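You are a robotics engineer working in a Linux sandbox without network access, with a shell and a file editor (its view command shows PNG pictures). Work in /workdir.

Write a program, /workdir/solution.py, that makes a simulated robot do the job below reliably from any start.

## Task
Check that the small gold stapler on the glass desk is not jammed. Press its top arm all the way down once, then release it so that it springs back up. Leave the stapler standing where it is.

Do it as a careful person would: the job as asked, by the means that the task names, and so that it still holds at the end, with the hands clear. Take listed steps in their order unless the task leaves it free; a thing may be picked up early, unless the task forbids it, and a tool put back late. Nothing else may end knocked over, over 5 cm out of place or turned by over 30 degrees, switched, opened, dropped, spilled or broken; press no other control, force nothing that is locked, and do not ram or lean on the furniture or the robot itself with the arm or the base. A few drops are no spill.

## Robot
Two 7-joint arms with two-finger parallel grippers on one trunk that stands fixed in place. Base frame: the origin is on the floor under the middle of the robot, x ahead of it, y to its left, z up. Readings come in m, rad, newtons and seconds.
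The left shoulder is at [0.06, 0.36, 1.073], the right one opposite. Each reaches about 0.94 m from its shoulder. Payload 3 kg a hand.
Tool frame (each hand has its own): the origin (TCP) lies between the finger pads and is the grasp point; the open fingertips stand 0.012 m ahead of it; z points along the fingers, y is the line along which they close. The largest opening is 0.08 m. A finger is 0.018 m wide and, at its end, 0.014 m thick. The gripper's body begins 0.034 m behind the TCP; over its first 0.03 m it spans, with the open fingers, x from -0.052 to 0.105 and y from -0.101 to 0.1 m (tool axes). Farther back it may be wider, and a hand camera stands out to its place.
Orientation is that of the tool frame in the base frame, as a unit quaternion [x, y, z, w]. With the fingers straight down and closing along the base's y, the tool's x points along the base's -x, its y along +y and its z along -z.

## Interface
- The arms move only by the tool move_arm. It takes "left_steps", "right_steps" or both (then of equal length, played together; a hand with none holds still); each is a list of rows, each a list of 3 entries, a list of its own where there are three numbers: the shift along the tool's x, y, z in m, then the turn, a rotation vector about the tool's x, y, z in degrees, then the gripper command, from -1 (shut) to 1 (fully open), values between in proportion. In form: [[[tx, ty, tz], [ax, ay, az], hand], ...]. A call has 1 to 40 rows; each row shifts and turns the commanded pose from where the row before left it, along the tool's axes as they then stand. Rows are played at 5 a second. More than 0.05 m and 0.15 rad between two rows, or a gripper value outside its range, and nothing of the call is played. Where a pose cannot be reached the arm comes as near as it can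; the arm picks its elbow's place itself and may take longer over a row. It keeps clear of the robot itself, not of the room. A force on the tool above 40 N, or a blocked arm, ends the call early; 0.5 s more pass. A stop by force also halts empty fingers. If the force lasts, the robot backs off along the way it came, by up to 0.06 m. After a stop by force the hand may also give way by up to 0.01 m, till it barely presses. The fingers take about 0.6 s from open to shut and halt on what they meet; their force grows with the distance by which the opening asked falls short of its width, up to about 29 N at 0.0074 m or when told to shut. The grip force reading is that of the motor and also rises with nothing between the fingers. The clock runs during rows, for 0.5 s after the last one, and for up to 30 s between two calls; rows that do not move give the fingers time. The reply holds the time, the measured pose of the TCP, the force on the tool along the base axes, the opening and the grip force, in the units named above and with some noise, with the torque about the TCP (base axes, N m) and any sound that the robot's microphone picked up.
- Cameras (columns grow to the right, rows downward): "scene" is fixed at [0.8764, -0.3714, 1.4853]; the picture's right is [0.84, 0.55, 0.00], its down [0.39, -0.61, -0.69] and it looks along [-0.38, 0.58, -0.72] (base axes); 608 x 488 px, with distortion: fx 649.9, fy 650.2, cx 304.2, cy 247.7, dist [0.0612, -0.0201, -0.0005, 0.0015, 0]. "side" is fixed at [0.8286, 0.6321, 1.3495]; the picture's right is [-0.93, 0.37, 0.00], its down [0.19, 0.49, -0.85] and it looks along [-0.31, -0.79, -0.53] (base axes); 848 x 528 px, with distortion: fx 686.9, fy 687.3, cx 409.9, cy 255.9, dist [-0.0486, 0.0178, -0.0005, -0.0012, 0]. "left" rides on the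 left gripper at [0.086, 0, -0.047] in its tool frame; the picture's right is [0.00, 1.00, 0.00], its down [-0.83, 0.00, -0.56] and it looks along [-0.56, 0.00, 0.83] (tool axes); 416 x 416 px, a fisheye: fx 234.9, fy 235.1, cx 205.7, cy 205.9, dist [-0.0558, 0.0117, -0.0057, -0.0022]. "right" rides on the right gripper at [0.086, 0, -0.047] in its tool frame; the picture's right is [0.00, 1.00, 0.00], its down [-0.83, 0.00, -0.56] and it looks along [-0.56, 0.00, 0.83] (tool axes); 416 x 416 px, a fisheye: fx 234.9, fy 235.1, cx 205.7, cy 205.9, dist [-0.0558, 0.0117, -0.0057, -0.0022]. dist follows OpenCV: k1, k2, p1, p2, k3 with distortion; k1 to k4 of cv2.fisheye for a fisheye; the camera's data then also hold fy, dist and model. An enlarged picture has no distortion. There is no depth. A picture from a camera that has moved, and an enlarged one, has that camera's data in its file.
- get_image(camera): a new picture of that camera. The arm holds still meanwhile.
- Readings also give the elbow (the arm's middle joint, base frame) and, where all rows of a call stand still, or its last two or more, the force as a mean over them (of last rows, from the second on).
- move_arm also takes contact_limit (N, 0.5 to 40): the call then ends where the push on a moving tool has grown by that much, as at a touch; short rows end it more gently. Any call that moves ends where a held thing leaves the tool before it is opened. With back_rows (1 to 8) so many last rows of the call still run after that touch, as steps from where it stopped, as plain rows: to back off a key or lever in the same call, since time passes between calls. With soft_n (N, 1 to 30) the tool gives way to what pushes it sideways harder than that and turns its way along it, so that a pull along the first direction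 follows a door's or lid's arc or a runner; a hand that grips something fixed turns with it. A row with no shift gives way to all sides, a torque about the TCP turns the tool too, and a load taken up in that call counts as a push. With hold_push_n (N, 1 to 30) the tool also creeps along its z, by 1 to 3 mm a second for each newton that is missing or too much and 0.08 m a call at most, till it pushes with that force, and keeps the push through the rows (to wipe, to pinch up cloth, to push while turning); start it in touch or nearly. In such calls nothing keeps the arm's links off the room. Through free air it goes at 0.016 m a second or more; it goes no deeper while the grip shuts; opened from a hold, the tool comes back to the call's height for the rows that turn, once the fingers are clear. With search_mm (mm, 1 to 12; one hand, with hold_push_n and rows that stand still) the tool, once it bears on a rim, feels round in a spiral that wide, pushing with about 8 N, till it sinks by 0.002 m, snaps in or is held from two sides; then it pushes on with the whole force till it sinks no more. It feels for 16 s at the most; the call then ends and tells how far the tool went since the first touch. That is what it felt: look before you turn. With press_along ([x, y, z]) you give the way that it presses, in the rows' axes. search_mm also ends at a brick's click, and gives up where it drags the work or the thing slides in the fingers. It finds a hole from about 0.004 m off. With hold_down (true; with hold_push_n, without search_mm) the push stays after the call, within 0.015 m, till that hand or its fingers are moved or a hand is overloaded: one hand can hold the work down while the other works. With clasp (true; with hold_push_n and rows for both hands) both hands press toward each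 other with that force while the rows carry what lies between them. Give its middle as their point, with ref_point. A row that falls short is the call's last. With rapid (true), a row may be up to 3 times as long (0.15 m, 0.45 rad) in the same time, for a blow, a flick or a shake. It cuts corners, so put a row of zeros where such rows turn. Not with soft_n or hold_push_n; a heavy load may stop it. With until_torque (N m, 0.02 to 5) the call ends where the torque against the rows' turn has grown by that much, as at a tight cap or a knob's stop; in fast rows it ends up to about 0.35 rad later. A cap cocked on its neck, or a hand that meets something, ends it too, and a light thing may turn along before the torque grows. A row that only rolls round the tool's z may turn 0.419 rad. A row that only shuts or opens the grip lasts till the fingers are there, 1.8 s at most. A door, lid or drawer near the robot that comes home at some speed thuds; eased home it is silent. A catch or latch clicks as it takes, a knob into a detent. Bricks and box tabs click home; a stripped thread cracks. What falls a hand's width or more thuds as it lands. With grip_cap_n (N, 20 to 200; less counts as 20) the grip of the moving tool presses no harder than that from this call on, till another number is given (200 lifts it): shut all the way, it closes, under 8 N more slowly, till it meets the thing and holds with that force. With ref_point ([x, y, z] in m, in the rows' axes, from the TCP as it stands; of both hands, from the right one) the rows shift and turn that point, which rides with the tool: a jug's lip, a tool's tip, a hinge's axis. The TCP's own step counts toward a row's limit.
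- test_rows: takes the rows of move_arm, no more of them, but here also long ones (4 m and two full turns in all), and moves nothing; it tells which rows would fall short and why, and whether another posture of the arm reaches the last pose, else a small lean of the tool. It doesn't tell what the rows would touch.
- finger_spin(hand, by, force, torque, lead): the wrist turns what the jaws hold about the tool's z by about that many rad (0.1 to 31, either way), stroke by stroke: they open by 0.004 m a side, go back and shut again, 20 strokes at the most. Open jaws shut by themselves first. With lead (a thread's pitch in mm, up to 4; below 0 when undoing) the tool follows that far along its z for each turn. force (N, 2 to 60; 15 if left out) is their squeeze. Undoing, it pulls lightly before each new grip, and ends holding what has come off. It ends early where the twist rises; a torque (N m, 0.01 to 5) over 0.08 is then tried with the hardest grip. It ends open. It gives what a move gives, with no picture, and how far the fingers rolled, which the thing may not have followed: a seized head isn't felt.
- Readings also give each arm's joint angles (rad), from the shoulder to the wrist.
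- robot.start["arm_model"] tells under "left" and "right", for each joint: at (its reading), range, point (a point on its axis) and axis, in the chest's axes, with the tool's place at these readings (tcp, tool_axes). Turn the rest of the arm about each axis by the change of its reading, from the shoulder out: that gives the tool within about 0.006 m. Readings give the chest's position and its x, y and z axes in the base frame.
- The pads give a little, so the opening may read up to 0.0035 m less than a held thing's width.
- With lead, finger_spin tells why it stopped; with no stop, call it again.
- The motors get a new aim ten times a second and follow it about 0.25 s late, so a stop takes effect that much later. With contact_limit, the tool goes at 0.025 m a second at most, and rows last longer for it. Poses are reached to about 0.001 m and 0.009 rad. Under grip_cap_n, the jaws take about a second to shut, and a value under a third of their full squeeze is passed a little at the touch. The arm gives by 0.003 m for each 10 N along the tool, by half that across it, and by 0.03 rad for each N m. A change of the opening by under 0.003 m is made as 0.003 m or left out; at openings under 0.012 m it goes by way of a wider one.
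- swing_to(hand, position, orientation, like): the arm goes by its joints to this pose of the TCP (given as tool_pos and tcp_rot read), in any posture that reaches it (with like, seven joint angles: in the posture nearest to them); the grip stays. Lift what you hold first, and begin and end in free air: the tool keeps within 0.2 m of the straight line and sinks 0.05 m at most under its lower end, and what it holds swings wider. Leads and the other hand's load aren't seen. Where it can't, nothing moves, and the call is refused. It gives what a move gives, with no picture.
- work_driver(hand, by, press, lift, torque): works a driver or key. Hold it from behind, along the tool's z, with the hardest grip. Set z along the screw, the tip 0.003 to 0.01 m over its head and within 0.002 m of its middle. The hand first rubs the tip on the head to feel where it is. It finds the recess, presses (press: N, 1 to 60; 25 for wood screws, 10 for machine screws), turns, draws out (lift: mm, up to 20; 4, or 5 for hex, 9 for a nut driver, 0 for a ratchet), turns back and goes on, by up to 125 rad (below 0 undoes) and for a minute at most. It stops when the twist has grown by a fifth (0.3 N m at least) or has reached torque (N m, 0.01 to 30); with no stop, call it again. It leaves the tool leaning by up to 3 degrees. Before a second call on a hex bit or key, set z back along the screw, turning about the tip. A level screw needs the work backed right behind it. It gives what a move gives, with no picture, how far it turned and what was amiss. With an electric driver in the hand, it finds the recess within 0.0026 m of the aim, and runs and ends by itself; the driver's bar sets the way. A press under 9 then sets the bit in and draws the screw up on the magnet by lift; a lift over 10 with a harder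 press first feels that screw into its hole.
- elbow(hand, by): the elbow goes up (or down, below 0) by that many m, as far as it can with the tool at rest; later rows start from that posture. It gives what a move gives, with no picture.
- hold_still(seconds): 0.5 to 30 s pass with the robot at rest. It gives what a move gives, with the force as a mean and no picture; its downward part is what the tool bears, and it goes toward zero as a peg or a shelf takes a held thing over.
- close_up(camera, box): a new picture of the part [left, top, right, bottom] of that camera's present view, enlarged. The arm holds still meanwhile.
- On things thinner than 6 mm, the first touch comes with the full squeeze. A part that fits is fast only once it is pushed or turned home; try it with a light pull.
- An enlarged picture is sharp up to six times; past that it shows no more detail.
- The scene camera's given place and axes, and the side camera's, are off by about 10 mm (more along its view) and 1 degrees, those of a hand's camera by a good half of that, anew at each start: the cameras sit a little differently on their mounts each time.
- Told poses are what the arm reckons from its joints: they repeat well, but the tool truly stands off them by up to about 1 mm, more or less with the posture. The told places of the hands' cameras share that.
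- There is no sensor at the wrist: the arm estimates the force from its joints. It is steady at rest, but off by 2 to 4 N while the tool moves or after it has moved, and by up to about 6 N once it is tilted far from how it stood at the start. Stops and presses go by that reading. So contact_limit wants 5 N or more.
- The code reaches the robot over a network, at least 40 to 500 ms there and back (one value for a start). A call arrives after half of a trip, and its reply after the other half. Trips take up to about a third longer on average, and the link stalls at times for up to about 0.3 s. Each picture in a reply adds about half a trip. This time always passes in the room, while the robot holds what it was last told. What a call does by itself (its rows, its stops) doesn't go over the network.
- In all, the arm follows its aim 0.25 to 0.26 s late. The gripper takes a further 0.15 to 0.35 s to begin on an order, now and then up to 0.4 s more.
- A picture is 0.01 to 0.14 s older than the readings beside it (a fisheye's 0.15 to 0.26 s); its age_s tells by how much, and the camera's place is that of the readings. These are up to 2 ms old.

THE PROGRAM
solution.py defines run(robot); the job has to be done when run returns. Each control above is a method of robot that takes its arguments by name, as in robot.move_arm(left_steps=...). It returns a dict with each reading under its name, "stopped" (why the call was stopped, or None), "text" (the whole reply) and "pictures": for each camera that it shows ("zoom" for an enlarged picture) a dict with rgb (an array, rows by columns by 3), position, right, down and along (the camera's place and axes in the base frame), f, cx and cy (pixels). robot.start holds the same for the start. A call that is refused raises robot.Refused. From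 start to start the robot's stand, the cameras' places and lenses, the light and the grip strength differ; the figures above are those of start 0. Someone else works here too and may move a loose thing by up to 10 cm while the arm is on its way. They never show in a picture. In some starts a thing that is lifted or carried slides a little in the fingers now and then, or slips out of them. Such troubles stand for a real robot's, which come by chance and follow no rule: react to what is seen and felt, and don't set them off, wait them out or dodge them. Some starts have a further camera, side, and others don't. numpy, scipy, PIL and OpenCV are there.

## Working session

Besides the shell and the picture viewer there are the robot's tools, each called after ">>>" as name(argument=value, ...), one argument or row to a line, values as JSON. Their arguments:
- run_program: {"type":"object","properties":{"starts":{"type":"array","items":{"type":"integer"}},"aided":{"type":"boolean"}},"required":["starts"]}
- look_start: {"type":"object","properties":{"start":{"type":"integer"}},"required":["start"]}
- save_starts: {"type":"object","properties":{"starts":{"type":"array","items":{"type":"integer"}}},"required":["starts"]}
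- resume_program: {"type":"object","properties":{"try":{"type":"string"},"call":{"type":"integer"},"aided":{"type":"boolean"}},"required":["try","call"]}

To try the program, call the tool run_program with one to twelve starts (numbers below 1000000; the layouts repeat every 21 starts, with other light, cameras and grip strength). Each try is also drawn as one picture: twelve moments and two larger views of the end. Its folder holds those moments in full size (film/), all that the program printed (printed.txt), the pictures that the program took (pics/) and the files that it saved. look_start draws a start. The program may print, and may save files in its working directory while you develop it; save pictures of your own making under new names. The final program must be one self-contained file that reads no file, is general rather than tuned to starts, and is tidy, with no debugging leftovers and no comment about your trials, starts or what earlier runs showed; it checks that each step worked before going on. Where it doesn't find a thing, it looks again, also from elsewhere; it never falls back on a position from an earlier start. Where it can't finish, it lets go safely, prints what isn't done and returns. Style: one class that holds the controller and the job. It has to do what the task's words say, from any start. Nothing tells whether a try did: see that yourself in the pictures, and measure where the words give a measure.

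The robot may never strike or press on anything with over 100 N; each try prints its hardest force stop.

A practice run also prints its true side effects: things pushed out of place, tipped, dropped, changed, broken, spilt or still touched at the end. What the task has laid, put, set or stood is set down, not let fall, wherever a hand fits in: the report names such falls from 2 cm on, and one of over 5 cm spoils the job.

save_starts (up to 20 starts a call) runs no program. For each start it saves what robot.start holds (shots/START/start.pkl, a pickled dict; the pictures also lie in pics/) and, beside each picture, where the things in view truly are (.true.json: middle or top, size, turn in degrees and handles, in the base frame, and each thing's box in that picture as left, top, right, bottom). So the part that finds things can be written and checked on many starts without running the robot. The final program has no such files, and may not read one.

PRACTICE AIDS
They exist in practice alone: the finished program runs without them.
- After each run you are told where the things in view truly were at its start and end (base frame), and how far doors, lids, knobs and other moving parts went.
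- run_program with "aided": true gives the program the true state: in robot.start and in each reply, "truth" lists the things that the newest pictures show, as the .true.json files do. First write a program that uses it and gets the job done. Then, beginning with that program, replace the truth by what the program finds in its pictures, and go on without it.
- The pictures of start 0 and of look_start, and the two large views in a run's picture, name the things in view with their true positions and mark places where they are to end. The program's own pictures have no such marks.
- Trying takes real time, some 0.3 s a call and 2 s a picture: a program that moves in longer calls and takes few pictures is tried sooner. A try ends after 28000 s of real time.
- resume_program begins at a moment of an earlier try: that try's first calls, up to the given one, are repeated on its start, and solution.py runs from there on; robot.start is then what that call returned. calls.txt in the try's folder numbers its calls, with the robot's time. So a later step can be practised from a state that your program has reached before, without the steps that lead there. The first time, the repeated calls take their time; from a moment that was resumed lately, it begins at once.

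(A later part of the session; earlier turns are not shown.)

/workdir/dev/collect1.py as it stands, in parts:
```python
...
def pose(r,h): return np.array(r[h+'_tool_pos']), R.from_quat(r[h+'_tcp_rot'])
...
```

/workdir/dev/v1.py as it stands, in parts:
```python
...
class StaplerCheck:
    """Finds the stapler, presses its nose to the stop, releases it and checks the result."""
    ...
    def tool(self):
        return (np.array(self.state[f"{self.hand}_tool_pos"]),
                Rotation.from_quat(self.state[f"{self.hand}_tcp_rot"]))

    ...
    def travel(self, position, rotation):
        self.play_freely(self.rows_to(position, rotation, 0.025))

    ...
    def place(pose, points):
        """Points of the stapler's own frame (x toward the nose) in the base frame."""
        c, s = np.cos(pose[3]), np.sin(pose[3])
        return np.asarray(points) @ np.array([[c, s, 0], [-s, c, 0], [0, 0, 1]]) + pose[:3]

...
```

View /workdir/runs/006_start999998/film.png

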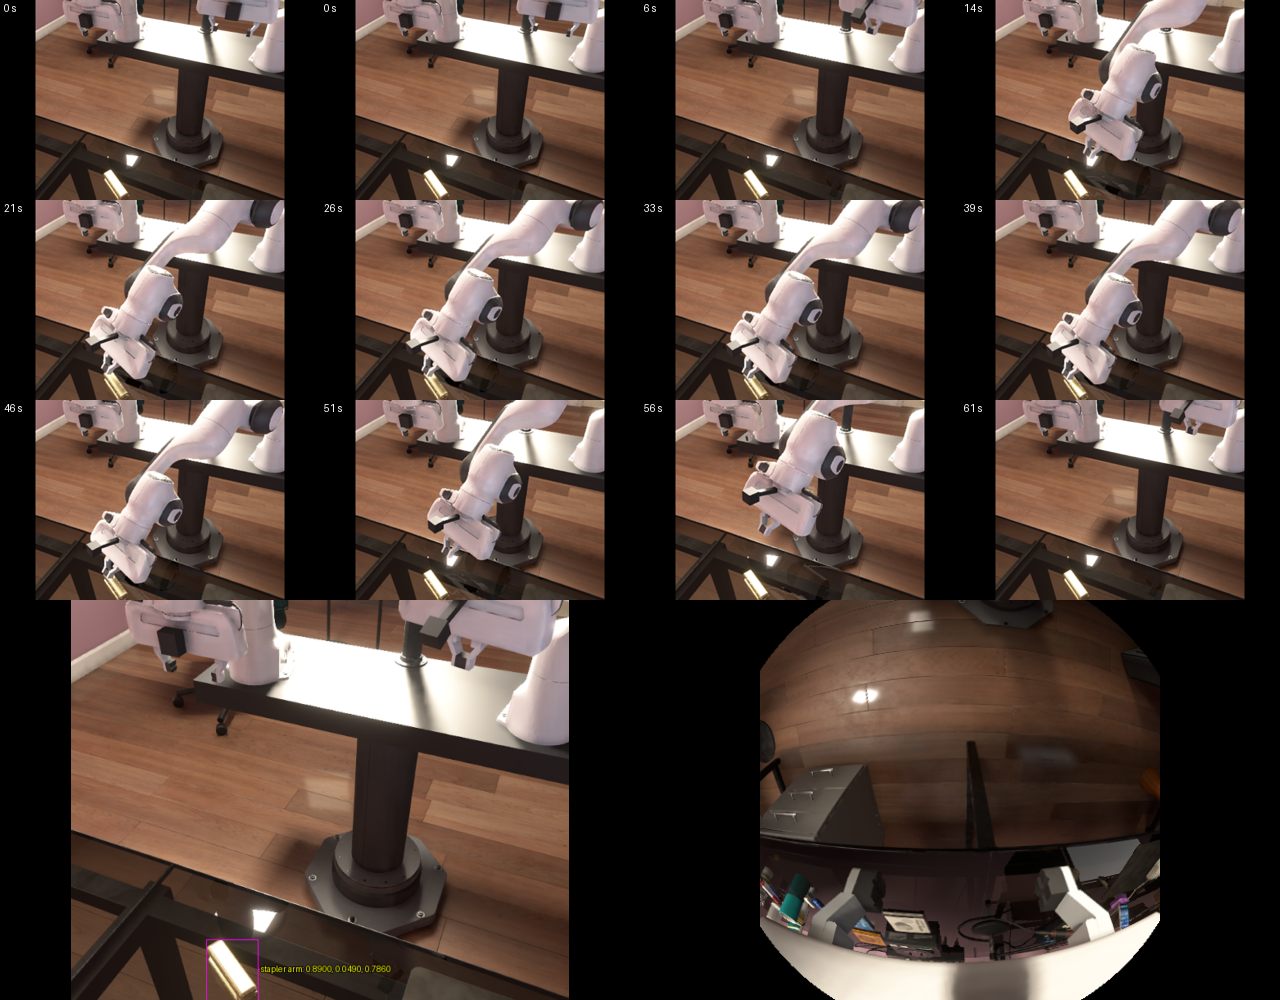

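```bash
cd /workdir && for d in runs/005_* runs/006_*; do echo "$d: $(ls $d/pics | grep png | tr '\n' ' ')"; done; cat runs/006_start999998/calls.txt | cut -c1-200
```

```text
runs/005_start10: 000_left.png 000_right.png 000_scene.png 000_side.png 001_scene.png 002_side.png 006_left.png 007_zoom.png 009_left.png 013_left.png 035_left.png 
runs/005_start17: 000_left.png 000_right.png 000_scene.png 000_side.png 001_scene.png 002_side.png 006_left.png 007_zoom.png 009_left.png 013_left.png 035_left.png 
runs/005_start20: 000_left.png 000_right.png 000_scene.png 000_side.png 001_scene.png 002_side.png 006_left.png 007_zoom.png 009_left.png 013_left.png 034_left.png 
runs/005_start21: 000_left.png 000_right.png 000_scene.png 000_side.png 001_scene.png 002_side.png 006_left.png 007_zoom.png 009_left.png 013_left.png 036_left.png 
runs/005_start22: 000_left.png 000_right.png 000_scene.png 000_side.png 001_scene.png 002_side.png 006_left.png 007_zoom.png 009_left.png 013_left.png 034_left.png 
runs/005_start9: 000_left.png 000_right.png 000_scene.png 000_side.png 001_scene.png 002_side.png 006_left.png 007_zoom.png 009_left.png 013_left.png 034_left.png 
runs/006_start1001: 000_left.png 000_right.png 000_scene.png 000_side.png 001_scene.png 002_side.png 006_left.png 007_zoom.png 009_left.png 013_left.png 034_left.png 
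runs/006_start23: 000_left.png 000_right.png 000_scene.png 000_side.png 001_scene.png 002_side.png 006_left.png 007_zoom.png 009_left.png 013_left.png 036_left.png 
runs/006_start24: 000_left.png 000_right.png 000_scene.png 000_side.png 001_scene.png 002_side.png 006_left.png 007_zoom.png 009_left.png 013_left.png 035_left.png 
runs/006_start25: 000_left.png 000_right.png 000_scene.png 000_side.png 001_scene.png 002_side.png 006_left.png 007_zoom.png 009_left.png 013_left.png 034_left.png 
runs/006_start250013: 000_left.png 000_right.png 000_scene.png 000_side.png 001_scene.png 002_side.png 006_left.png 007_zoom.png 009_left.png 013_left.png 034_left.png 
runs/006_start26: 000_left.png 000_right.png 000_scene.png 000_side.png 001_scene.png 002_side.png 006_left.png 007_zoom.png 009_left.png 013_left.png 036_left.png 
runs/006_start27: 000_left.png 000_right.png 000_scene.png 000_side.png 001_scene.png 002_side.png 006_left.png 007_zoom.png 009_left.png 013_left.png 035_left.png 
runs/006_start28: 000_left.png 000_right.png 000_scene.png 000_side.png 001_scene.png 002_side.png 006_left.png 007_zoom.png 009_left.png 013_left.png 035_left.png 
runs/006_start31337: 000_left.png 000_right.png 000_scene.png 000_side.png 001_scene.png 002_side.png 006_left.png 007_zoom.png 009_left.png 013_left.png 035_left.png 
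runs/006_start4242: 000_left.png 000_right.png 000_scene.png 000_side.png 001_scene.png 002_side.png 006_left.png 007_zoom.png 009_left.png 013_left.png 034_left.png 
runs/006_start77777: 000_left.png 000_right.png 000_scene.png 000_side.png 001_scene.png 002_side.png 006_left.png 007_zoom.png 009_left.png 013_left.png 036_left.png 
runs/006_start999998: 000_left.png 000_right.png 000_scene.png 000_side.png 001_scene.png 002_side.png 006_left.png 007_zoom.png 010_left.png 014_left.png 037_left.png 
1 0.3 s get_image
2 1.3 s get_image
3 5.5 s move_arm
4 8.4 s move_arm
5 8.9 s get_image
6 10.1 s close_up
7 13.6 s move_arm
8 14.0 s get_image
9 17.3 s move_arm
10 20.8 s move_arm
11 21.2 s get_image
12 23.0 s move_arm
13 24.5 s move_arm
14 26.2 s move_arm
15 27.7 s move_arm
16 29.4 s move_arm
17 30.9 s move_arm
18 32.5 s move_arm
19 34.0 s move_arm
20 35.6 s move_arm
21 37.2 s move_arm
22 38.8 s move_arm
23 40.2 s move_arm
24 41.8 s move_arm
25 43.4 s move_arm
26 46.2 s move_arm
27 49.6 s move_arm
28 51.3 s move_arm
29 51.7 s get_image
30 56.5 s move_arm
31 60.8 s move_arm
```

```bash
cd /workdir && cat > dev/harness1.py <<'EOF'


# ======================= TEST HARNESS (temporary) =======================
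import time as _time
class Proxy:
    def __init__(self, robot, drop=()):
        self._r = robot
        self.Refused = robot.Refused
        now = robot.hold_still(seconds=0.5)
        self.start = dict(robot.start)
        for k, v in now.items():
            if k.endswith("joint angles") or k.endswith("tcp_rot"):
                self.start[k] = v
        self.start["pictures"] = {k: v for k, v in robot.start["pictures"].items() if k not in drop}
    def __getattr__(self, name):
        return getattr(self._r, name)

class Loud(StaplerCheck):
    shift_top = None; shift_press = None; flip = False; only = None
    def look_from_side(self, guess):
        r = super().look_from_side(guess); print("  side", self.hand, np.round(guess, 3), "->", None if r[0] is None else np.round(r[0], 3), r[1]); return r
    def look_from_above(self, guess):
        r = super().look_from_above(guess); print("  top ->", None if r is None else np.round(r, 4)); return r
    def locate(self, last):
        p = super().locate(last)
        if self.shift_top is not None:
            p = np.append(self.place(p, self.shift_top[:3]), p[3] + self.shift_top[3]); self.shift_top = None
        if self.flip:
            p[3] += np.pi; self.flip = False
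        return p
    def hover_over(self, pose):
        r = super().hover_over(pose); print("  hover", r, self.state["stopped"])
        if r and self.shift_press is not None:
            pos, rot = self.tool()
            self.travel(pos + self.place(pose, self.shift_press) - pose[:3], rot); self.shift_press = None
        return r
    def press_and_release(self):
        r = super().press_and_release(); print("  press", r, "t", self.state["time_s"]); return r
    def hand_for(self, pose):
        return self.only or super().hand_for(pose)

def scenario(robot, name, drop=(), **kw):
    print("==", name)
    c = Loud(Proxy(robot, drop))
    for k, v in kw.items(): setattr(c, k, v)
    c.run()

def run(robot):
    scenario(robot, "no fixed cameras", drop=("scene", "side"))
    scenario(robot, "scene only", drop=("side",))
    scenario(robot, "off 8 mm across", shift_top=np.array([0, 0.008, 0, 0]))
    scenario(robot, "off 9 cm", shift_top=np.array([0.05, -0.075, 0, 0.3]))
    scenario(robot, "off after hover 4 cm", shift_press=np.array([0.0, -0.04, 0]))
    scenario(robot, "wrong end", flip=True)
    scenario(robot, "right hand", only="right")
EOF
cat dev/v1.py dev/harness1.py > solution.py && python -c "import ast;ast.parse(open('solution.py').read())"
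```

```text
(no output)
```

>>> run_program(
  starts=[0,1,2],
  aided=true,
)

```text
start 0: the program ran to its end; ended at 445 s after 270 calls; force stops 0; side effects: none; picture: runs/007_start0/film.png
truly, at the start (base frame, m): stapler arm middle [0.839, 0.049, 0.786], turned to -0.0 degrees (shut 0.0, open 5.0)
truly, at the end (base frame, m): stapler arm middle [0.838, 0.048, 0.786], turned to -0.0 degrees (shut 0.0, open 5.0)
truly, parts that move: stapler arm turns from 0 (shut) to 5 (open) degrees: -0 at the start, -0 to 4.6 on the way, -0 at the end; microphone plug release tab slides from 0 (shut) to 2 (open) mm: -0 at the start, -0 to -0 on the way, -0 at the end; microphone arm turns from 0 (shut) to 120 (open) degrees: 0 at the start, 0 to 0 on the way, 0 at the end; record button slides from 0 (shut) to 2 (open) mm: -0 at the start, -0 to -0 on the way, -0 at the end; level fader slides from 0 (shut) to 100 (open) mm: 8 at the start, 8 to 8 on the way, 8 at the end; phones knob turns from 0 (shut) to 270 (open) degrees: 90 at the start, 90 to 90 on the way, 90 at the end; phone side button slides from 0 (shut) to 1 (open) mm: -0 at the start, -0 to -0 on the way, -0 at the end; mouse menu button slides from 0 (shut) to 1 (open) mm: -0 at the start, -0 to -0 on the way, -0 at the end
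847 0.048 0.794 4.196] -> [0.839 0.046 0.795 4.186] True
  top -> [0.8392 0.0509 0.7932 4.1984]
  hover True None
  press ('sprang back', np.float64(0.005299999999999971), 25.259999999999998) t 154.5
  top -> [0.8391 0.0508 0.7954 4.1981]
Done: the arm went down 5.3 mm to its stop under 25 N and sprang back. The stapler is not jammed and stands within 0.2 mm of where it was.
== off 9 cm
  side left [0.815 0.038 0.767 1.067] -> [0.84  0.046 0.794 4.18 ] True
  top -> [0.8392 0.0509 0.7943 4.1967]
  hover False None
  side left [0.749 0.044 0.794 4.497] -> [0.839 0.047 0.794 4.194] True
  top -> [0.839  0.0508 0.7929 4.1989]
  hover True None
  press ('sprang back', np.float64(0.0050000000000000044), 27.28) t 221.0
  top -> [0.8391 0.0509 0.7937 4.2029]
Done: the arm went down 5.0 mm to its stop under 27 N and sprang back. The stapler is not jammed and stands within 0.2 mm of where it was.
== off after hover 4 cm
  side left [0.815 0.037 0.768 1.066] -> [0.839 0.047 0.795 4.183] True
  top -> [0.8395 0.0508 0.7943 4.1979]
  hover True None
  press ('missed', 0.0, -0.21999999999999997) t 266.9
  side left [0.839 0.051 0.794 4.198] -> [0.838 0.046 0.794 4.2  ] True
  top -> [0.8394 0.0509 0.7946 4.1975]
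  hover True None
  press ('sprang back', np.float64(0.006199999999999983), 26.61) t 302.4
  top -> [0.8384 0.0501 0.7922 4.204 ]
Done: the arm went down 6.2 mm to its stop under 27 N and sprang back. The stapler is not jammed and stands within 1.2 mm of where it was.
== wrong end
  side left [0.815 0.037 0.768 1.069] -> [0.84  0.046 0.794 4.188] True
  top -> [0.8393 0.0506 0.7941 4.1978]
  hover True None
  press ('stiff', np.float64(0.0004999999999999449), 26.509999999999998) t 348.0
  side left [0.839 0.051 0.794 7.339] -> [0.838 0.046 0.796 4.184] True
  top -> [0.8386 0.0501 0.7931 4.1978]
  hover True None
  press ('sprang back', np.float64(0.0049000000000000155), 26.349999999999998) t 382.3
  top -> [0.8386 0.0504 0.7926 4.208 ]
Done: the arm went down 4.9 mm to its stop under 26 N and sprang back. The stapler is not jammed and stands within 0.2 mm of where it was.
== right hand
  side right [0.815 0.037 0.768 1.067] -> [0.835 0.048 0.785 4.193] True
  top -> [0.838  0.0492 0.7918 4.1991]
  hover True None
  press ('sprang back', np.float64(0.005599999999999938), 25.05) t 434.9
  top -> [0.8378 0.0489 0.792  4.1992]
Done: the arm went down 5.6 mm to its stop under 25 N and sprang back. The stapler is not jammed and stands within 0.3 mm of where it was.

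start 1: the program ran to its end; ended at 320 s after 217 calls; force stops 0; side effects: none; picture: runs/007_start1/film.png
truly, at the start (base frame, m): stapler arm middle [0.889, 0.099, 0.786], turned to -0.0 degrees (shut 0.0, open 5.0); small stapler middle [0.89, 0.1, 0.771], turned -30.0 degrees
truly, at the end (base frame, m): stapler arm middle [0.891, 0.1, 0.786], turned to -0.0 degrees (shut 0.0, open 5.0); small stapler middle [0.891, 0.102, 0.771], turned -30.0 degrees
truly, parts that move: stapler arm turns from 0 (shut) to 5 (open) degrees: -0 at the start, -0 to 4.6 on the way, -0 at the end; microphone plug release tab slides from 0 (shut) to 2 (open) mm: -0 at the start, -0 to -0 on the way, -0 at the end; microphone arm turns from 0 (shut) to 120 (open) degrees: 0 at the start, 0 to 0 on the way, 0 at the end; next button slides from 0 (shut) to 2 (open) mm: -0 at the start, -0 to -0 on the way, -0 at the end; record button slides from 0 (shut) to 2 (open) mm: -0 at the start, -0 to -0 on the way, -0 at the end; play button slides from 0 (shut) to 2 (open) mm: -0 at the start, -0 to -0 on the way, -0 at the end; loop button slides from 0 (shut) to 2 (open) mm: -0 at the start, -0 to -0 on the way, -0 at the end; stop button slides from 0 (shut) to 2 (open) mm: -0 at the start, -0 to -0 on the way, -0 at the end
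[0.888 0.097 0.781 4.201] True
  top -> [0.8915 0.0972 0.7881 4.2063]
Not done: the rows must be a list of 1 to 40 entries
== off 8 mm across
  side left [0.885 0.092 0.798 1.049] -> [0.887 0.096 0.783 4.205] True
  top -> [0.8896 0.098  0.7943 4.1825]
  hover False None
  side left [0.897 0.094 0.794 4.182] -> [0.886 0.097 0.785 4.198] True
  top -> [0.8892 0.0984 0.7937 4.1947]
  hover True None
  press ('sprang back', np.float64(0.006099999999999994), 22.36) t 81.7
  top -> [0.8895 0.0993 0.7926 4.1963]
Done: the arm went down 6.1 mm to its stop under 22 N and sprang back. The stapler is not jammed and stands within 0.9 mm of where it was.
== off 9 cm
  side left [0.885 0.094 0.797 1.052] -> [0.887 0.097 0.783 4.2  ] True
  top -> [0.8902 0.099  0.7927 4.1937]
  hover False None
  side left [0.8   0.093 0.793 4.494] -> [0.889 0.098 0.779 4.216] True
  top -> [0.89   0.0989 0.7926 4.1988]
  hover True None
  press ('sprang back', np.float64(0.0049000000000000155), 22.17) t 141.2
  top -> [0.8902 0.0989 0.7927 4.1969]
Done: the arm went down 4.9 mm to its stop under 22 N and sprang back. The stapler is not jammed and stands within 0.2 mm of where it was.
== off after hover 4 cm
  side left [0.885 0.094 0.796 4.198] -> [0.884 0.098 0.789 4.196] True
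  top -> [0.8901 0.0985 0.7925 4.2001]
  hover True None
  press ('missed', 0.0, -0.72) t 182.1
  side left [0.89  0.099 0.793 4.2  ] -> [0.887 0.097 0.783 4.198] True
  top -> [0.8903 0.0989 0.7927 4.1997]
  hover True None
  press ('sprang back', np.float64(0.005199999999999982), 22.91) t 215.8
  top -> [0.8904 0.0998 0.793  4.202 ]
Done: the arm went down 5.2 mm to its stop under 23 N and sprang back. The stapler is not jammed and stands within 0.9 mm of where it was.
== wrong end
  side left [0.886 0.093 0.799 1.053] -> [0.887 0.096 0.783 4.207] True
  top -> [0.8906 0.0999 0.7928 4.203 ]
  hover True None
  press ('stiff', np.float64(0.0007000000000000339), 24.16) t 256.9
  side left [0.891 0.1   0.793 7.345] -> [0.888 0.098 0.783 4.202] True
  top -> [0.891  0.0996 0.7928 4.1981]
  hover True None
  press ('sprang back', np.float64(0.005800000000000027), 24.01) t 289.9
  top -> [0.8903 0.1006 0.7929 4.2029]
Done: the arm went down 5.8 mm to its stop under 24 N and sprang back. The stapler is not jammed and stands within 1.2 mm of where it was.
== right hand
  side right [0.886 0.094 0.798 4.201] -> [0.885 0.104 0.786 4.197] True
  top -> [0.8897 0.1021 0.7921 4.205 ]
Not done: the stapler is out of reach

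start 2: the program ran to its end; ended at 572 s after 355 calls; force stops 0; side effects: none; picture: runs/007_start2/film.png
truly, at the start (base frame, m): stapler arm middle [0.889, 0.049, 0.786], turned to -0.0 degrees (shut 0.0, open 5.0)
truly, at the end (base frame, m): stapler arm middle [0.889, 0.049, 0.786], turned to -0.0 degrees (shut 0.0, open 5.0)
truly, parts that move: stapler arm turns from 0 (shut) to 5 (open) degrees: -0 at the start, -0 to 4.6 on the way, -0 at the end; microphone plug release tab slides from 0 (shut) to 2 (open) mm: -0 at the start, -0 to -0 on the way, -0 at the end; microphone arm turns from 0 (shut) to 120 (open) degrees: 0 at the start, 0 to 0 on the way, 0 at the end; level fader slides from 0 (shut) to 100 (open) mm: 8 at the start, 8 to 8 on the way, 8 at the end; phones knob turns from 0 (shut) to 270 (open) degrees: 90 at the start, 90 to 90 on the way, 90 at the end; phone side button slides from 0 (shut) to 1 (open) mm: -0 at the start, -0 to -0 on the way, -0 at the end; mouse menu button slides from 0 (shut) to 1 (open) mm: -0 at the start, -0 to -0 on the way, -0 at the end; pan knob turns from 0 (shut) to 270 (open) degrees: 135 at the start, 135 to 135 on the way, 135 at the end
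rue
  top -> [0.8901 0.0479 0.7962 4.1848]
  hover False None
  side left [0.89  0.048 0.796 4.185] -> [0.887 0.048 0.81  4.185] True
  top -> [0.8899 0.0488 0.7959 4.195 ]
  hover False None
  side left [0.89  0.049 0.796 4.195] -> [0.891 0.045 0.803 4.19 ] True
  top -> [0.8903 0.0484 0.7945 4.187 ]
  hover False None
Not done: the fingertip could not be set on the stapler's arm
== off after hover 4 cm
  side left [0.898 0.039 0.782 1.044] -> [0.89  0.045 0.805 4.177] True
  top -> [0.8902 0.0484 0.7933 4.1907]
  hover False None
  side left [0.89  0.048 0.793 4.191] -> [0.887 0.047 0.809 4.188] True
  top -> [0.8897 0.0482 0.7955 4.1948]
  hover False None
  side left [0.89  0.048 0.796 4.195] -> [0.89  0.044 0.806 4.179] True
  top -> [0.8899 0.048  0.7943 4.1899]
  hover False None
  side left [0.89  0.048 0.794 4.19 ] -> [0.887 0.049 0.81  4.197] True
  top -> [0.8901 0.0479 0.7946 4.1857]
  hover False None
  side left [0.89  0.048 0.795 4.186] -> [0.886 0.048 0.811 4.185] True
  top -> [0.8898 0.0483 0.7942 4.1924]
  hover False None
  side left [0.89  0.048 0.794 4.192] -> [0.889 0.046 0.806 4.186] True
  top -> [0.8897 0.0477 0.7942 4.19  ]
  hover False None
Not done: the fingertip could not be set on the stapler's arm
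== wrong end
  side left [0.897 0.041 0.78  1.043] -> [0.89  0.045 0.805 4.178] True
  top -> [0.8899 0.0483 0.7928 4.1903]
  hover False None
  side left [0.89  0.048 0.793 7.332] -> [0.89  0.046 0.805 4.188] True
  top -> [0.8894 0.0484 0.7928 4.1902]
  hover False None
  side left [0.889 0.048 0.793 4.19 ] -> [0.892 0.047 0.805 4.199] True
  top -> [0.89   0.0479 0.7936 4.1875]
  hover False None
  side left [0.89  0.048 0.794 4.188] -> [0.891 0.045 0.804 4.195] True
  top -> [0.8897 0.048  0.7949 4.1905]
  hover False None
  side left [0.89  0.048 0.795 4.191] -> [0.886 0.048 0.811 4.185] True
  top -> [0.8897 0.0482 0.7958 4.1923]
  hover False None
  side left [0.89  0.048 0.796 4.192] -> [0.89  0.045 0.805 4.188] True
  top -> [0.8899 0.0479 0.7935 4.189 ]
  hover False None
Not done: the fingertip could not be set on the stapler's arm
== right hand
  side right [0.898 0.039 0.782 1.043] -> [0.89  0.046 0.789 4.184] True
  top -> [0.8888 0.0503 0.7932 4.1922]
  hover True None
  press ('sprang back', np.float64(0.006000000000000005), 22.61) t 561.6
  top -> [0.8887 0.0505 0.793  4.2032]
Done: the arm went down 6.0 mm to its stop under 23 N and sprang back. The stapler is not jammed and stands within 0.3 mm of where it was.
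```

```bash
cd /workdir && cp dev/v1.py solution.py; for s in 0 1 2; do echo "##### $s"; head -50 runs/007_start$s/printed.txt | cut -c1-170; done; head -60 runs/007_start1/calls.txt | tr '\n' ';'; ls runs/007_start2/pics | grep png | head -60 | tr '\n' ' '; cat dev/mont.py
```

```text
##### 0
== no fixed cameras
  side left [0.838 0.049 0.795 1.055] -> [0.839 0.046 0.795 4.189] True
  top -> [0.8401 0.0512 0.794  4.193 ]
  hover True None
  press ('sprang back', np.float64(0.005700000000000038), 24.84) t 43.5
  top -> [0.8397 0.0516 0.794  4.2013]
Done: the arm went down 5.7 mm to its stop under 25 N and sprang back. The stapler is not jammed and stands within 0.6 mm of where it was.
== scene only
  side left [0.815 0.038 0.767 1.063] -> [0.84  0.047 0.795 4.182] True
  top -> [0.8398 0.0516 0.794  4.1997]
  hover True None
  press ('sprang back', np.float64(0.005700000000000038), 22.130000000000003) t 90.5
  top -> [0.8389 0.0507 0.7933 4.1976]
Done: the arm went down 5.7 mm to its stop under 22 N and sprang back. The stapler is not jammed and stands within 1.2 mm of where it was.
== off 8 mm across
  side left [0.815 0.038 0.767 1.062] -> [0.84  0.046 0.793 4.187] True
  top -> [0.8396 0.0515 0.7943 4.1964]
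  hover False None
  side left [0.847 0.048 0.794 4.196] -> [0.839 0.046 0.795 4.186] True
  top -> [0.8392 0.0509 0.7932 4.1984]
  hover True None
  press ('sprang back', np.float64(0.005299999999999971), 25.259999999999998) t 154.5
  top -> [0.8391 0.0508 0.7954 4.1981]
Done: the arm went down 5.3 mm to its stop under 25 N and sprang back. The stapler is not jammed and stands within 0.2 mm of where it was.
== off 9 cm
  side left [0.815 0.038 0.767 1.067] -> [0.84  0.046 0.794 4.18 ] True
  top -> [0.8392 0.0509 0.7943 4.1967]
  hover False None
  side left [0.749 0.044 0.794 4.497] -> [0.839 0.047 0.794 4.194] True
  top -> [0.839  0.0508 0.7929 4.1989]
  hover True None
  press ('sprang back', np.float64(0.0050000000000000044), 27.28) t 221.0
  top -> [0.8391 0.0509 0.7937 4.2029]
Done: the arm went down 5.0 mm to its stop under 27 N and sprang back. The stapler is not jammed and stands within 0.2 mm of where it was.
== off after hover 4 cm
  side left [0.815 0.037 0.768 1.066] -> [0.839 0.047 0.795 4.183] True
  top -> [0.8395 0.0508 0.7943 4.1979]
  hover True None
  press ('missed', 0.0, -0.21999999999999997) t 266.9
  side left [0.839 0.051 0.794 4.198] -> [0.838 0.046 0.794 4.2  ] True
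  top -> [0.8394 0.0509 0.7946 4.1975]
  hover True None
  press ('sprang back', np.float64(0.006199999999999983), 26.61) t 302.4
  top -> [0.8384 0.0501 0.7922 4.204 ]
Done: the arm went down 6.2 mm to its stop under 27 N and sprang back. The stapler is not jammed and stands within 1.2 mm of where it was.
== wrong end
  side left [0.815 0.037 0.768 1.069] -> [0.84  0.046 0.794 4.188] True
  top -> [0.8393 0.0506 0.7941 4.1978]
  hover True None
  press ('stiff', np.float64(0.0004999999999999449), 26.509999999999998) t 348.0
##### 1
== no fixed cameras
  side left [0.889 0.093 0.782 1.054] -> [0.888 0.097 0.781 4.198] True
  top -> [0.8868 0.0977 0.7958 4.2023]
Not done: the rows must be a list of 1 to 40 entries
== scene only
  side left [0.874 0.031 0.689 1.09 ] -> [0.888 0.097 0.781 4.201] True
  top -> [0.8915 0.0972 0.7881 4.2063]
Not done: the rows must be a list of 1 to 40 entries
== off 8 mm across
  side left [0.885 0.092 0.798 1.049] -> [0.887 0.096 0.783 4.205] True
  top -> [0.8896 0.098  0.7943 4.1825]
  hover False None
  side left [0.897 0.094 0.794 4.182] -> [0.886 0.097 0.785 4.198] True
  top -> [0.8892 0.0984 0.7937 4.1947]
  hover True None
  press ('sprang back', np.float64(0.006099999999999994), 22.36) t 81.7
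  top -> [0.8895 0.0993 0.7926 4.1963]
Done: the arm went down 6.1 mm to its stop under 22 N and sprang back. The stapler is not jammed and stands within 0.9 mm of where it was.
== off 9 cm
  side left [0.885 0.094 0.797 1.052] -> [0.887 0.097 0.783 4.2  ] True
  top -> [0.8902 0.099  0.7927 4.1937]
  hover False None
  side left [0.8   0.093 0.793 4.494] -> [0.889 0.098 0.779 4.216] True
  top -> [0.89   0.0989 0.7926 4.1988]
  hover True None
  press ('sprang back', np.float64(0.0049000000000000155), 22.17) t 141.2
  top -> [0.8902 0.0989 0.7927 4.1969]
Done: the arm went down 4.9 mm to its stop under 22 N and sprang back. The stapler is not jammed and stands within 0.2 mm of where it was.
== off after hover 4 cm
  side left [0.885 0.094 0.796 4.198] -> [0.884 0.098 0.789 4.196] True
  top -> [0.8901 0.0985 0.7925 4.2001]
  hover True None
  press ('missed', 0.0, -0.72) t 182.1
  side left [0.89  0.099 0.793 4.2  ] -> [0.887 0.097 0.783 4.198] True
  top -> [0.8903 0.0989 0.7927 4.1997]
  hover True None
  press ('sprang back', np.float64(0.005199999999999982), 22.91) t 215.8
  top -> [0.8904 0.0998 0.793  4.202 ]
Done: the arm went down 5.2 mm to its stop under 23 N and sprang back. The stapler is not jammed and stands within 0.9 mm of where it was.
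== wrong end
  side left [0.886 0.093 0.799 1.053] -> [0.887 0.096 0.783 4.207] True
  top -> [0.8906 0.0999 0.7928 4.203 ]
  hover True None
  press ('stiff', np.float64(0.0007000000000000339), 24.16) t 256.9
  side left [0.891 0.1   0.793 7.345] -> [0.888 0.098 0.783 4.202] True
  top -> [0.891  0.0996 0.7928 4.1981]
  hover True None
  press ('sprang back', np.float64(0.005800000000000027), 24.01) t 289.9
  top -> [0.8903 0.1006 0.7929 4.2029]
Done: the arm went down 5.8 mm to its stop under 24 N and sprang back. The stapler is not jammed and stands within 1.2 mm of where it was.
##### 2
== no fixed cameras
  side left [0.889 0.046 0.804 1.047] -> [0.89  0.046 0.806 4.185] True
  top -> [0.8902 0.0484 0.7935 4.1882]
  hover False None
  side left [0.89  0.048 0.794 4.188] -> [0.89  0.045 0.805 4.186] True
  top -> [0.8896 0.0484 0.7929 4.1894]
  hover False None
  side left [0.89  0.048 0.793 4.189] -> [0.891 0.046 0.805 4.185] True
  top -> [0.8896 0.0482 0.7928 4.1877]
  hover False None
  side left [0.89  0.048 0.793 4.188] -> [0.89  0.046 0.806 4.176] True
  top -> [0.8899 0.0479 0.7937 4.1921]
  hover False None
  side left [0.89  0.048 0.794 4.192] -> [0.886 0.048 0.811 4.176] True
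  top -> [0.8899 0.0483 0.7945 4.1861]
  hover False None
  side left [0.89  0.048 0.795 4.186] -> [0.89  0.045 0.806 4.172] True
  top -> [0.8896 0.0487 0.7948 4.1939]
  hover False None
Not done: the fingertip could not be set on the stapler's arm
== scene only
  side left [0.897 0.041 0.779 1.043] -> [0.887 0.048 0.81  4.174] True
  top -> [0.8894 0.0477 0.7964 4.1897]
  hover False None
  side left [0.889 0.048 0.796 4.19 ] -> [0.887 0.047 0.81  4.187] True
  top -> [0.8899 0.048  0.7944 4.1863]
  hover False None
  side left [0.89  0.048 0.794 4.186] -> [0.891 0.044 0.804 4.193] True
  top -> [0.8902 0.0486 0.796  4.1874]
  hover False None
  side left [0.89  0.049 0.796 4.187] -> [0.89  0.046 0.806 4.19 ] True
  top -> [0.8899 0.0488 0.7934 4.1921]
  hover False None
  side left [0.89  0.049 0.793 4.192] -> [0.889 0.046 0.806 4.184] True
  top -> [0.8903 0.0484 0.7941 4.1918]
  hover False None
  side left [0.89  0.048 0.794 4.192] -> [0.89  0.045 0.805 4.178] True
  top -> [0.8896 0.0482 0.7933 4.1896]
  hover False None
Not done: the fingertip could not be set on the stapler's arm
== off 8 mm across
  side left [0.897 0.041 0.78  1.044] -> [0.89  0.046 0.805 4.177] True
  top -> [0.8897 0.0482 0.7949 4.1958]
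  hover False None
  side left [0.897 0.044 0.795 4.196] -> [0.889 0.046 0.806 4.183] True
  top -> [0.8898 0.0477 0.7938 4.1911]
  hover False None
  side left [0.89  0.048 0.794 4.191] -> [0.89  0.045 0.805 4.185] True
  top -> [0.8899 0.0483 0.7953 4.1891]
  hover False None
1 1.1 s hold_still;2 4.0 s move_arm;3 7.0 s move_arm;4 7.1 s get_image;5 9.6 s move_arm;6 9.6 s get_image;7 10.2 s close_up;8 11.0 s move_arm;9 11.1 s get_image;10 13.4 s move_arm;11 15.2 s move_arm;12 17.7 s move_arm;13 18.7 s hold_still;14 18.8 s get_image;15 19.9 s move_arm;16 22.4 s move_arm;17 22.5 s get_image;18 23.1 s close_up;19 24.1 s move_arm;20 24.2 s get_image;21 26.4 s move_arm;22 28.4 s move_arm;23 30.8 s move_arm;24 31.8 s hold_still;25 31.9 s get_image;26 32.1 s get_image;27 33.7 s move_arm;28 37.3 s move_arm;29 37.6 s get_image;30 38.2 s close_up;31 41.0 s move_arm;32 41.1 s get_image;33 43.9 s move_arm;34 47.0 s move_arm;35 47.1 s get_image;36 49.5 s move_arm;37 52.4 s move_arm;38 52.5 s get_image;39 53.0 s close_up;40 55.6 s move_arm;41 55.6 s get_image;42 58.4 s move_arm;43 61.4 s move_arm;44 61.4 s get_image;45 62.6 s move_arm;46 63.8 s move_arm;47 64.9 s move_arm;48 66.1 s move_arm;49 67.3 s move_arm;50 68.4 s move_arm;51 69.6 s move_arm;52 70.8 s move_arm;53 71.9 s move_arm;54 73.1 s move_arm;55 74.2 s move_arm;56 75.4 s move_arm;57 76.6 s move_arm;58 78.7 s move_arm;59 81.7 s move_arm;60 83.0 s move_arm;000_left.png 000_right.png 000_scene.png 000_side.png 005_left.png 007_left.png 008_zoom.png 011_left.png 017_left.png 018_zoom.png 021_left.png 027_left.png 028_zoom.png 031_left.png 037_left.png 038_zoom.png 041_left.png 047_left.png 048_zoom.png 051_left.png 057_left.png 058_zoom.png 061_left.png 070_scene.png 073_left.png 074_zoom.png 077_left.png 084_left.png 085_zoom.png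 087_left.png 094_left.png 095_zoom.png 097_left.png 103_left.png 104_zoom.png 107_left.png 113_left.png 114_zoom.png 116_left.png 122_left.png 123_zoom.png 126_left.png 134_scene.png 135_side.png 138_left.png 139_zoom.png 141_left.png 147_left.png 148_zoom.png 150_left.png 156_left.png 157_zoom.png 159_left.png 165_left.png 166_zoom.png 168_left.png 174_left.png 175_zoom.png 177_left.png 183_left.png import pickle, sys, cv2, numpy as np
cam=sys.argv[1]; ids=[int(x) for x in sys.argv[3:]]
ims=[]
for i in ids:
    d=pickle.load(open(f'shots/{i}/start.pkl','rb'))
    if cam not in d['pictures']: im=np.zeros((320,400,3),np.uint8)
    else: im=cv2.resize(d['pictures'][cam]['rgb'][:,:,::-1],(400,320),interpolation=cv2.INTER_AREA)
    im=im.copy();cv2.putText(im,str(i),(5,20),0,0.7,(0,255,0),2); ims.append(im)
while len(ims)%4: ims.append(np.zeros_like(ims[0]))
cv2.imwrite(sys.argv[2],np.vstack([np.hstack(ims[k:k+4]) for k in range(0,len(ims),4)]))
```

```bash
cd /workdir && cat > dev/harness2.py <<'EOF'

_play = StaplerCheck.play
def play(self, rows, **o):
    p0, r0 = self.tool()
    p, r = p0.copy(), r0
    for s, t, _ in rows:
        p = p + r.apply(s); r = r * Rotation.from_rotvec(np.radians(t))
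    _play(self, rows, **o)
    p1, r1 = self.tool()
    if len(rows) > 3:
        print("   move", len(rows), "aim", np.round(p, 3), "err mm", np.round((p1 - p) * 1000, 1), "rot deg", round(np.degrees((r.inv() * r1).magnitude()), 1),
          "q", np.round(self.state[self.hand + "_joint angles"], 2), "elb", np.round(self.state[self.hand + "_elbow"], 2), self.state["stopped"])
        if np.linalg.norm(p1 - p) > 0.004: print("      TEXT:", self.state["text"][:600].replace("\n", " | "))
StaplerCheck.play = play
StaplerCheck.ATTEMPTS = 2

def run(robot):
    print(robot.start["arm_model"]["left"]["range"])
    scenario(robot, "no fixed cameras", drop=("scene", "side"))
EOF
cat dev/v1.py dev/harness1.py dev/harness2.py > solution.py
```

```text
(no output)
```

>>> run_program(
  starts=[1,2],
  aided=true,
)

```text
start 1: the program ran to its end; ended at 20 s after 13 calls; force stops 0; side effects: none; picture: runs/008_start1/film.png
truly, at the start (base frame, m): stapler arm middle [0.889, 0.099, 0.786], turned to -0.0 degrees (shut 0.0, open 5.0); small stapler middle [0.89, 0.1, 0.771], turned -30.0 degrees
truly, at the end (base frame, m): stapler arm middle [0.889, 0.099, 0.786], turned to -0.0 degrees (shut 0.0, open 5.0); small stapler middle [0.89, 0.1, 0.771], turned -30.0 degrees
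truly, parts that move: stapler arm turns from 0 (shut) to 5 (open) degrees: -0 at the start, -0 to -0 on the way, -0 at the end; microphone plug release tab slides from 0 (shut) to 2 (open) mm: -0 at the start, -0 to -0 on the way, -0 at the end
[-0.15, -0.44, 0.0] | left_opening: 0.0 | left_grip_force: 28.4 | left_joint angles: [2.848, -0.216, -2.52, 2.431, 0.492, -0.269, -3.66] | left_elbow: [0.201, 0.3529, 1.367] | left hand out of reach, approached as far as the arm can: row 6 (row 6: joint 1, 7 at its end (1 is at the shoulder); short by 0.014 m and 0.035 rad) | right_tool_pos: [0.5933, -0.1432, 0.9778] | right_tcp_rot: [0.0, 1.0, -0.001, 0.0] | right_wrist_force: [0.8, 0.3, 0.5] | right_moment: [-0.12, -0.
  side left [0.891 0.093 0.779 1.051] -> [0.886 0.097 0.783 4.205] True
   move 12 aim [0.833 0.114 0.86 ] err mm [-179.2  108.3  117.9] rot deg 3.3 q [ 2.84 -0.26 -2.52  2.41  0.47 -0.28 -3.65] elb [0.21 0.36 1.36] None
      TEXT: time_s: 11.9 | left_tool_pos: [0.6538, 0.2225, 0.9783] | left_tcp_rot: [0.919, -0.12, 0.371, 0.058] | left_wrist_force: [-1.7, 1.5, 0.0] | left_moment: [-0.11, -0.53, 0.07] | left_opening: 0.0 | left_grip_force: 28.7 | left_joint angles: [2.841, -0.255, -2.515, 2.409, 0.466, -0.281, -3.653] | left_elbow: [0.2122, 0.3571, 1.3619] | left hand out of reach, approached as far as the arm can: row 1 (row 1: joint 1, 7 at its end (1 is at the shoulder); short by 0.013 m and 0.017 rad) | right_tool_pos: [0.5935, -0.1436, 0.9778] | right_tcp_rot: [-0.001, 1.0, -0.001, 0.0] | right_wrist_force: [1.0, 0.3, -0.7] | right_moment: [
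  top -> [0.8878 0.0967 0.7945 4.2109]
   move 13 aim [0.873 0.069 0.869] err mm [-211.6  149.1  104.8] rot deg 9.0 q [ 2.86 -0.28 -2.53  2.38  0.46 -0.27 -3.66] elb [0.22 0.36 1.36] None
      TEXT: time_s: 15.4 | left_tool_pos: [0.6615, 0.2186, 0.9743] | left_tcp_rot: [0.919, -0.123, 0.369, 0.063] | left_wrist_force: [-0.5, 1.0, -0.4] | left_moment: [0.02, -0.36, 0.06] | left_opening: 0.0 | left_grip_force: 28.7 | left_joint angles: [2.861, -0.283, -2.532, 2.377, 0.464, -0.271, -3.662] | left_elbow: [0.2199, 0.3569, 1.358] | left hand out of reach, approached as far as the arm can: row 1 (row 1: joint 1, 7 at its end (1 is at the shoulder); short by 0.014 m and 0.017 rad) | right_tool_pos: [0.5935, -0.1434, 0.9777] | right_tcp_rot: [-0.001, 1.0, -0.001, 0.0] | right_wrist_force: [0.5, -0.2, -0.4] | right_moment: 
Not done: the rows must be a list of 1 to 40 entries
   move 6 aim [0.662 0.219 1.008] err mm [ 0.7 -0.5 -0.4] rot deg 0.0 q [ 2.88 -0.19 -2.56  2.37  0.48 -0.18 -3.64] elb [0.19 0.35 1.37] None
   move 9 aim [0.553 0.315 1.009] err mm [-0.7  0.6 -0.8] rot deg 0.5 q [ 2.41  0.12 -2.33  2.34  0.12  0.88 -3.23] elb [0.11 0.33 1.39] None

start 2: the program ran to its end; ended at 43 s after 22 calls; force stops 0; side effects: none; picture: runs/008_start2/film.png
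truly, at the start (base frame, m): stapler arm middle [0.889, 0.049, 0.786], turned to -0.0 degrees (shut 0.0, open 5.0)
truly, at the end (base frame, m): stapler arm middle [0.889, 0.049, 0.786], turned to -0.0 degrees (shut 0.0, open 5.0)
truly, parts that move: stapler arm turns from 0 (shut) to 5 (open) degrees: -0 at the start, -0 to -0 on the way, -0 at the end; microphone plug release tab slides from 0 (shut) to 2 (open) mm: -0 at the start, -0 to -0 on the way, -0 at the end; microphone arm turns from 0 (shut) to 120 (open) degrees: 0 at the start, 0 to 0 on the way, 0 at the end; record button slides from 0 (shut) to 2 (open) mm: -0 at the start, -0 to -0 on the way, -0 at the end; level fader slides from 0 (shut) to 100 (open) mm: 8 at the start, 8 to 8 on the way, 8 at the end; phones knob turns from 0 (shut) to 270 (open) degrees: 90 at the start, 90 to 90 on the way, 90 at the end; phone side button slides from 0 (shut) to 1 (open) mm: -0 at the start, -0 to -0 on the way, -0 at the end; mouse menu button slides from 0 (shut) to 1 (open) mm: -0 at the start, -0 to -0 on the way, -0 at the end
.37 1.08] None
  hover False None
   move 11 aim [0.666 0.17  0.981] err mm [-0.8 -0.  -0.6] rot deg 0.4 q [ 2.06 -1.22 -1.63  2.19 -1.96  0.86 -2.07] elb [0.27 0.59 1.18] None
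  side left [0.89  0.049 0.794 4.188] -> [0.889 0.044 0.805 4.187] True
   move 11 aim [0.839 0.063 0.882] err mm [ 0.8  1.1 -0.1] rot deg 0.3 q [ 2.71 -1.52 -1.82  1.32 -1.96  0.74 -2.37] elb [0.38 0.42 1.07] None
  top -> [0.8901 0.0485 0.7959 4.1876]
   move 4 aim [0.874 0.022 0.871] err mm [-9.3 11.4  3.3] rot deg 0.8 q [ 2.86 -1.72 -1.58  1.09 -2.06  0.86 -2.57] elb [0.38 0.37 1.02] None
      TEXT: time_s: 33.1 | left_tool_pos: [0.8645, 0.0334, 0.8742] | left_tcp_rot: [0.92, -0.181, 0.341, 0.065] | left_wrist_force: [-1.2, -1.3, -0.9] | left_moment: [0.08, 0.11, 0.03] | left_opening: 0.0 | left_grip_force: 23.9 | left_joint angles: [2.855, -1.719, -1.585, 1.091, -2.059, 0.86, -2.571] | left_elbow: [0.3831, 0.369, 1.0248] | left hand out of reach, approached as far as the arm can: row 3 (row 3: joint 1, 2 at its end (1 is at the shoulder); short by 0.015 m and 0.017 rad) | right_tool_pos: [0.6124, -0.2403, 1.047] | right_tcp_rot: [0.0, 1.0, 0.0, 0.0] | right_wrist_force: [0.1, 0.1, 0.2] | right_moment: [-0.14, 0.1
   move 14 aim [0.874 0.022 0.826] err mm [-9.8 11.4 43.9] rot deg 0.6 q [ 2.86 -1.73 -1.59  1.08 -2.05  0.86 -2.57] elb [0.38 0.37 1.02] None
      TEXT: time_s: 34.1 | left_tool_pos: [0.864, 0.0334, 0.8698] | left_tcp_rot: [0.922, -0.179, 0.338, 0.068] | left_wrist_force: [-0.1, -0.8, -1.3] | left_moment: [0.09, 0.06, 0.07] | left_opening: 0.0 | left_grip_force: 24.4 | left_joint angles: [2.857, -1.726, -1.587, 1.084, -2.054, 0.857, -2.573] | left_elbow: [0.3831, 0.3679, 1.023] | left hand out of reach, approached as far as the arm can: row 2 (row 2: joint 1, 2 at its end (1 is at the shoulder); short by 0.006 m and 0.0 rad) | right_tool_pos: [0.6123, -0.24, 1.0469] | right_tcp_rot: [0.0, 1.0, 0.0, 0.0] | right_wrist_force: [0.1, -0.1, 0.3] | right_moment: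 [-0.03, 0.14
   move 9 aim [0.864 0.033 0.93 ] err mm [0.5 0.  0.3] rot deg 0.1 q [ 2.85 -1.52 -1.72  1.12 -1.83  0.83 -2.55] elb [0.39 0.37 1.08] None
  hover False None
Not done: the fingertip could not be set on the stapler's arm
   move 12 aim [0.864 0.033 1.01 ] err mm [-0.1 -0.3 -0.7] rot deg 0.0 q [ 2.84 -1.42 -1.66  1.13 -1.75  0.93 -2.59] elb [0.38 0.37 1.11] None
   move 16 aim [0.554 0.203 1.052] err mm [-0.2 -0.6 -0.1] rot deg 0.4 q [ 2.05 -1.22 -1.29  2.1  -1.13  1.62 -2.38] elb [0.26 0.58 1.2 ] None
```

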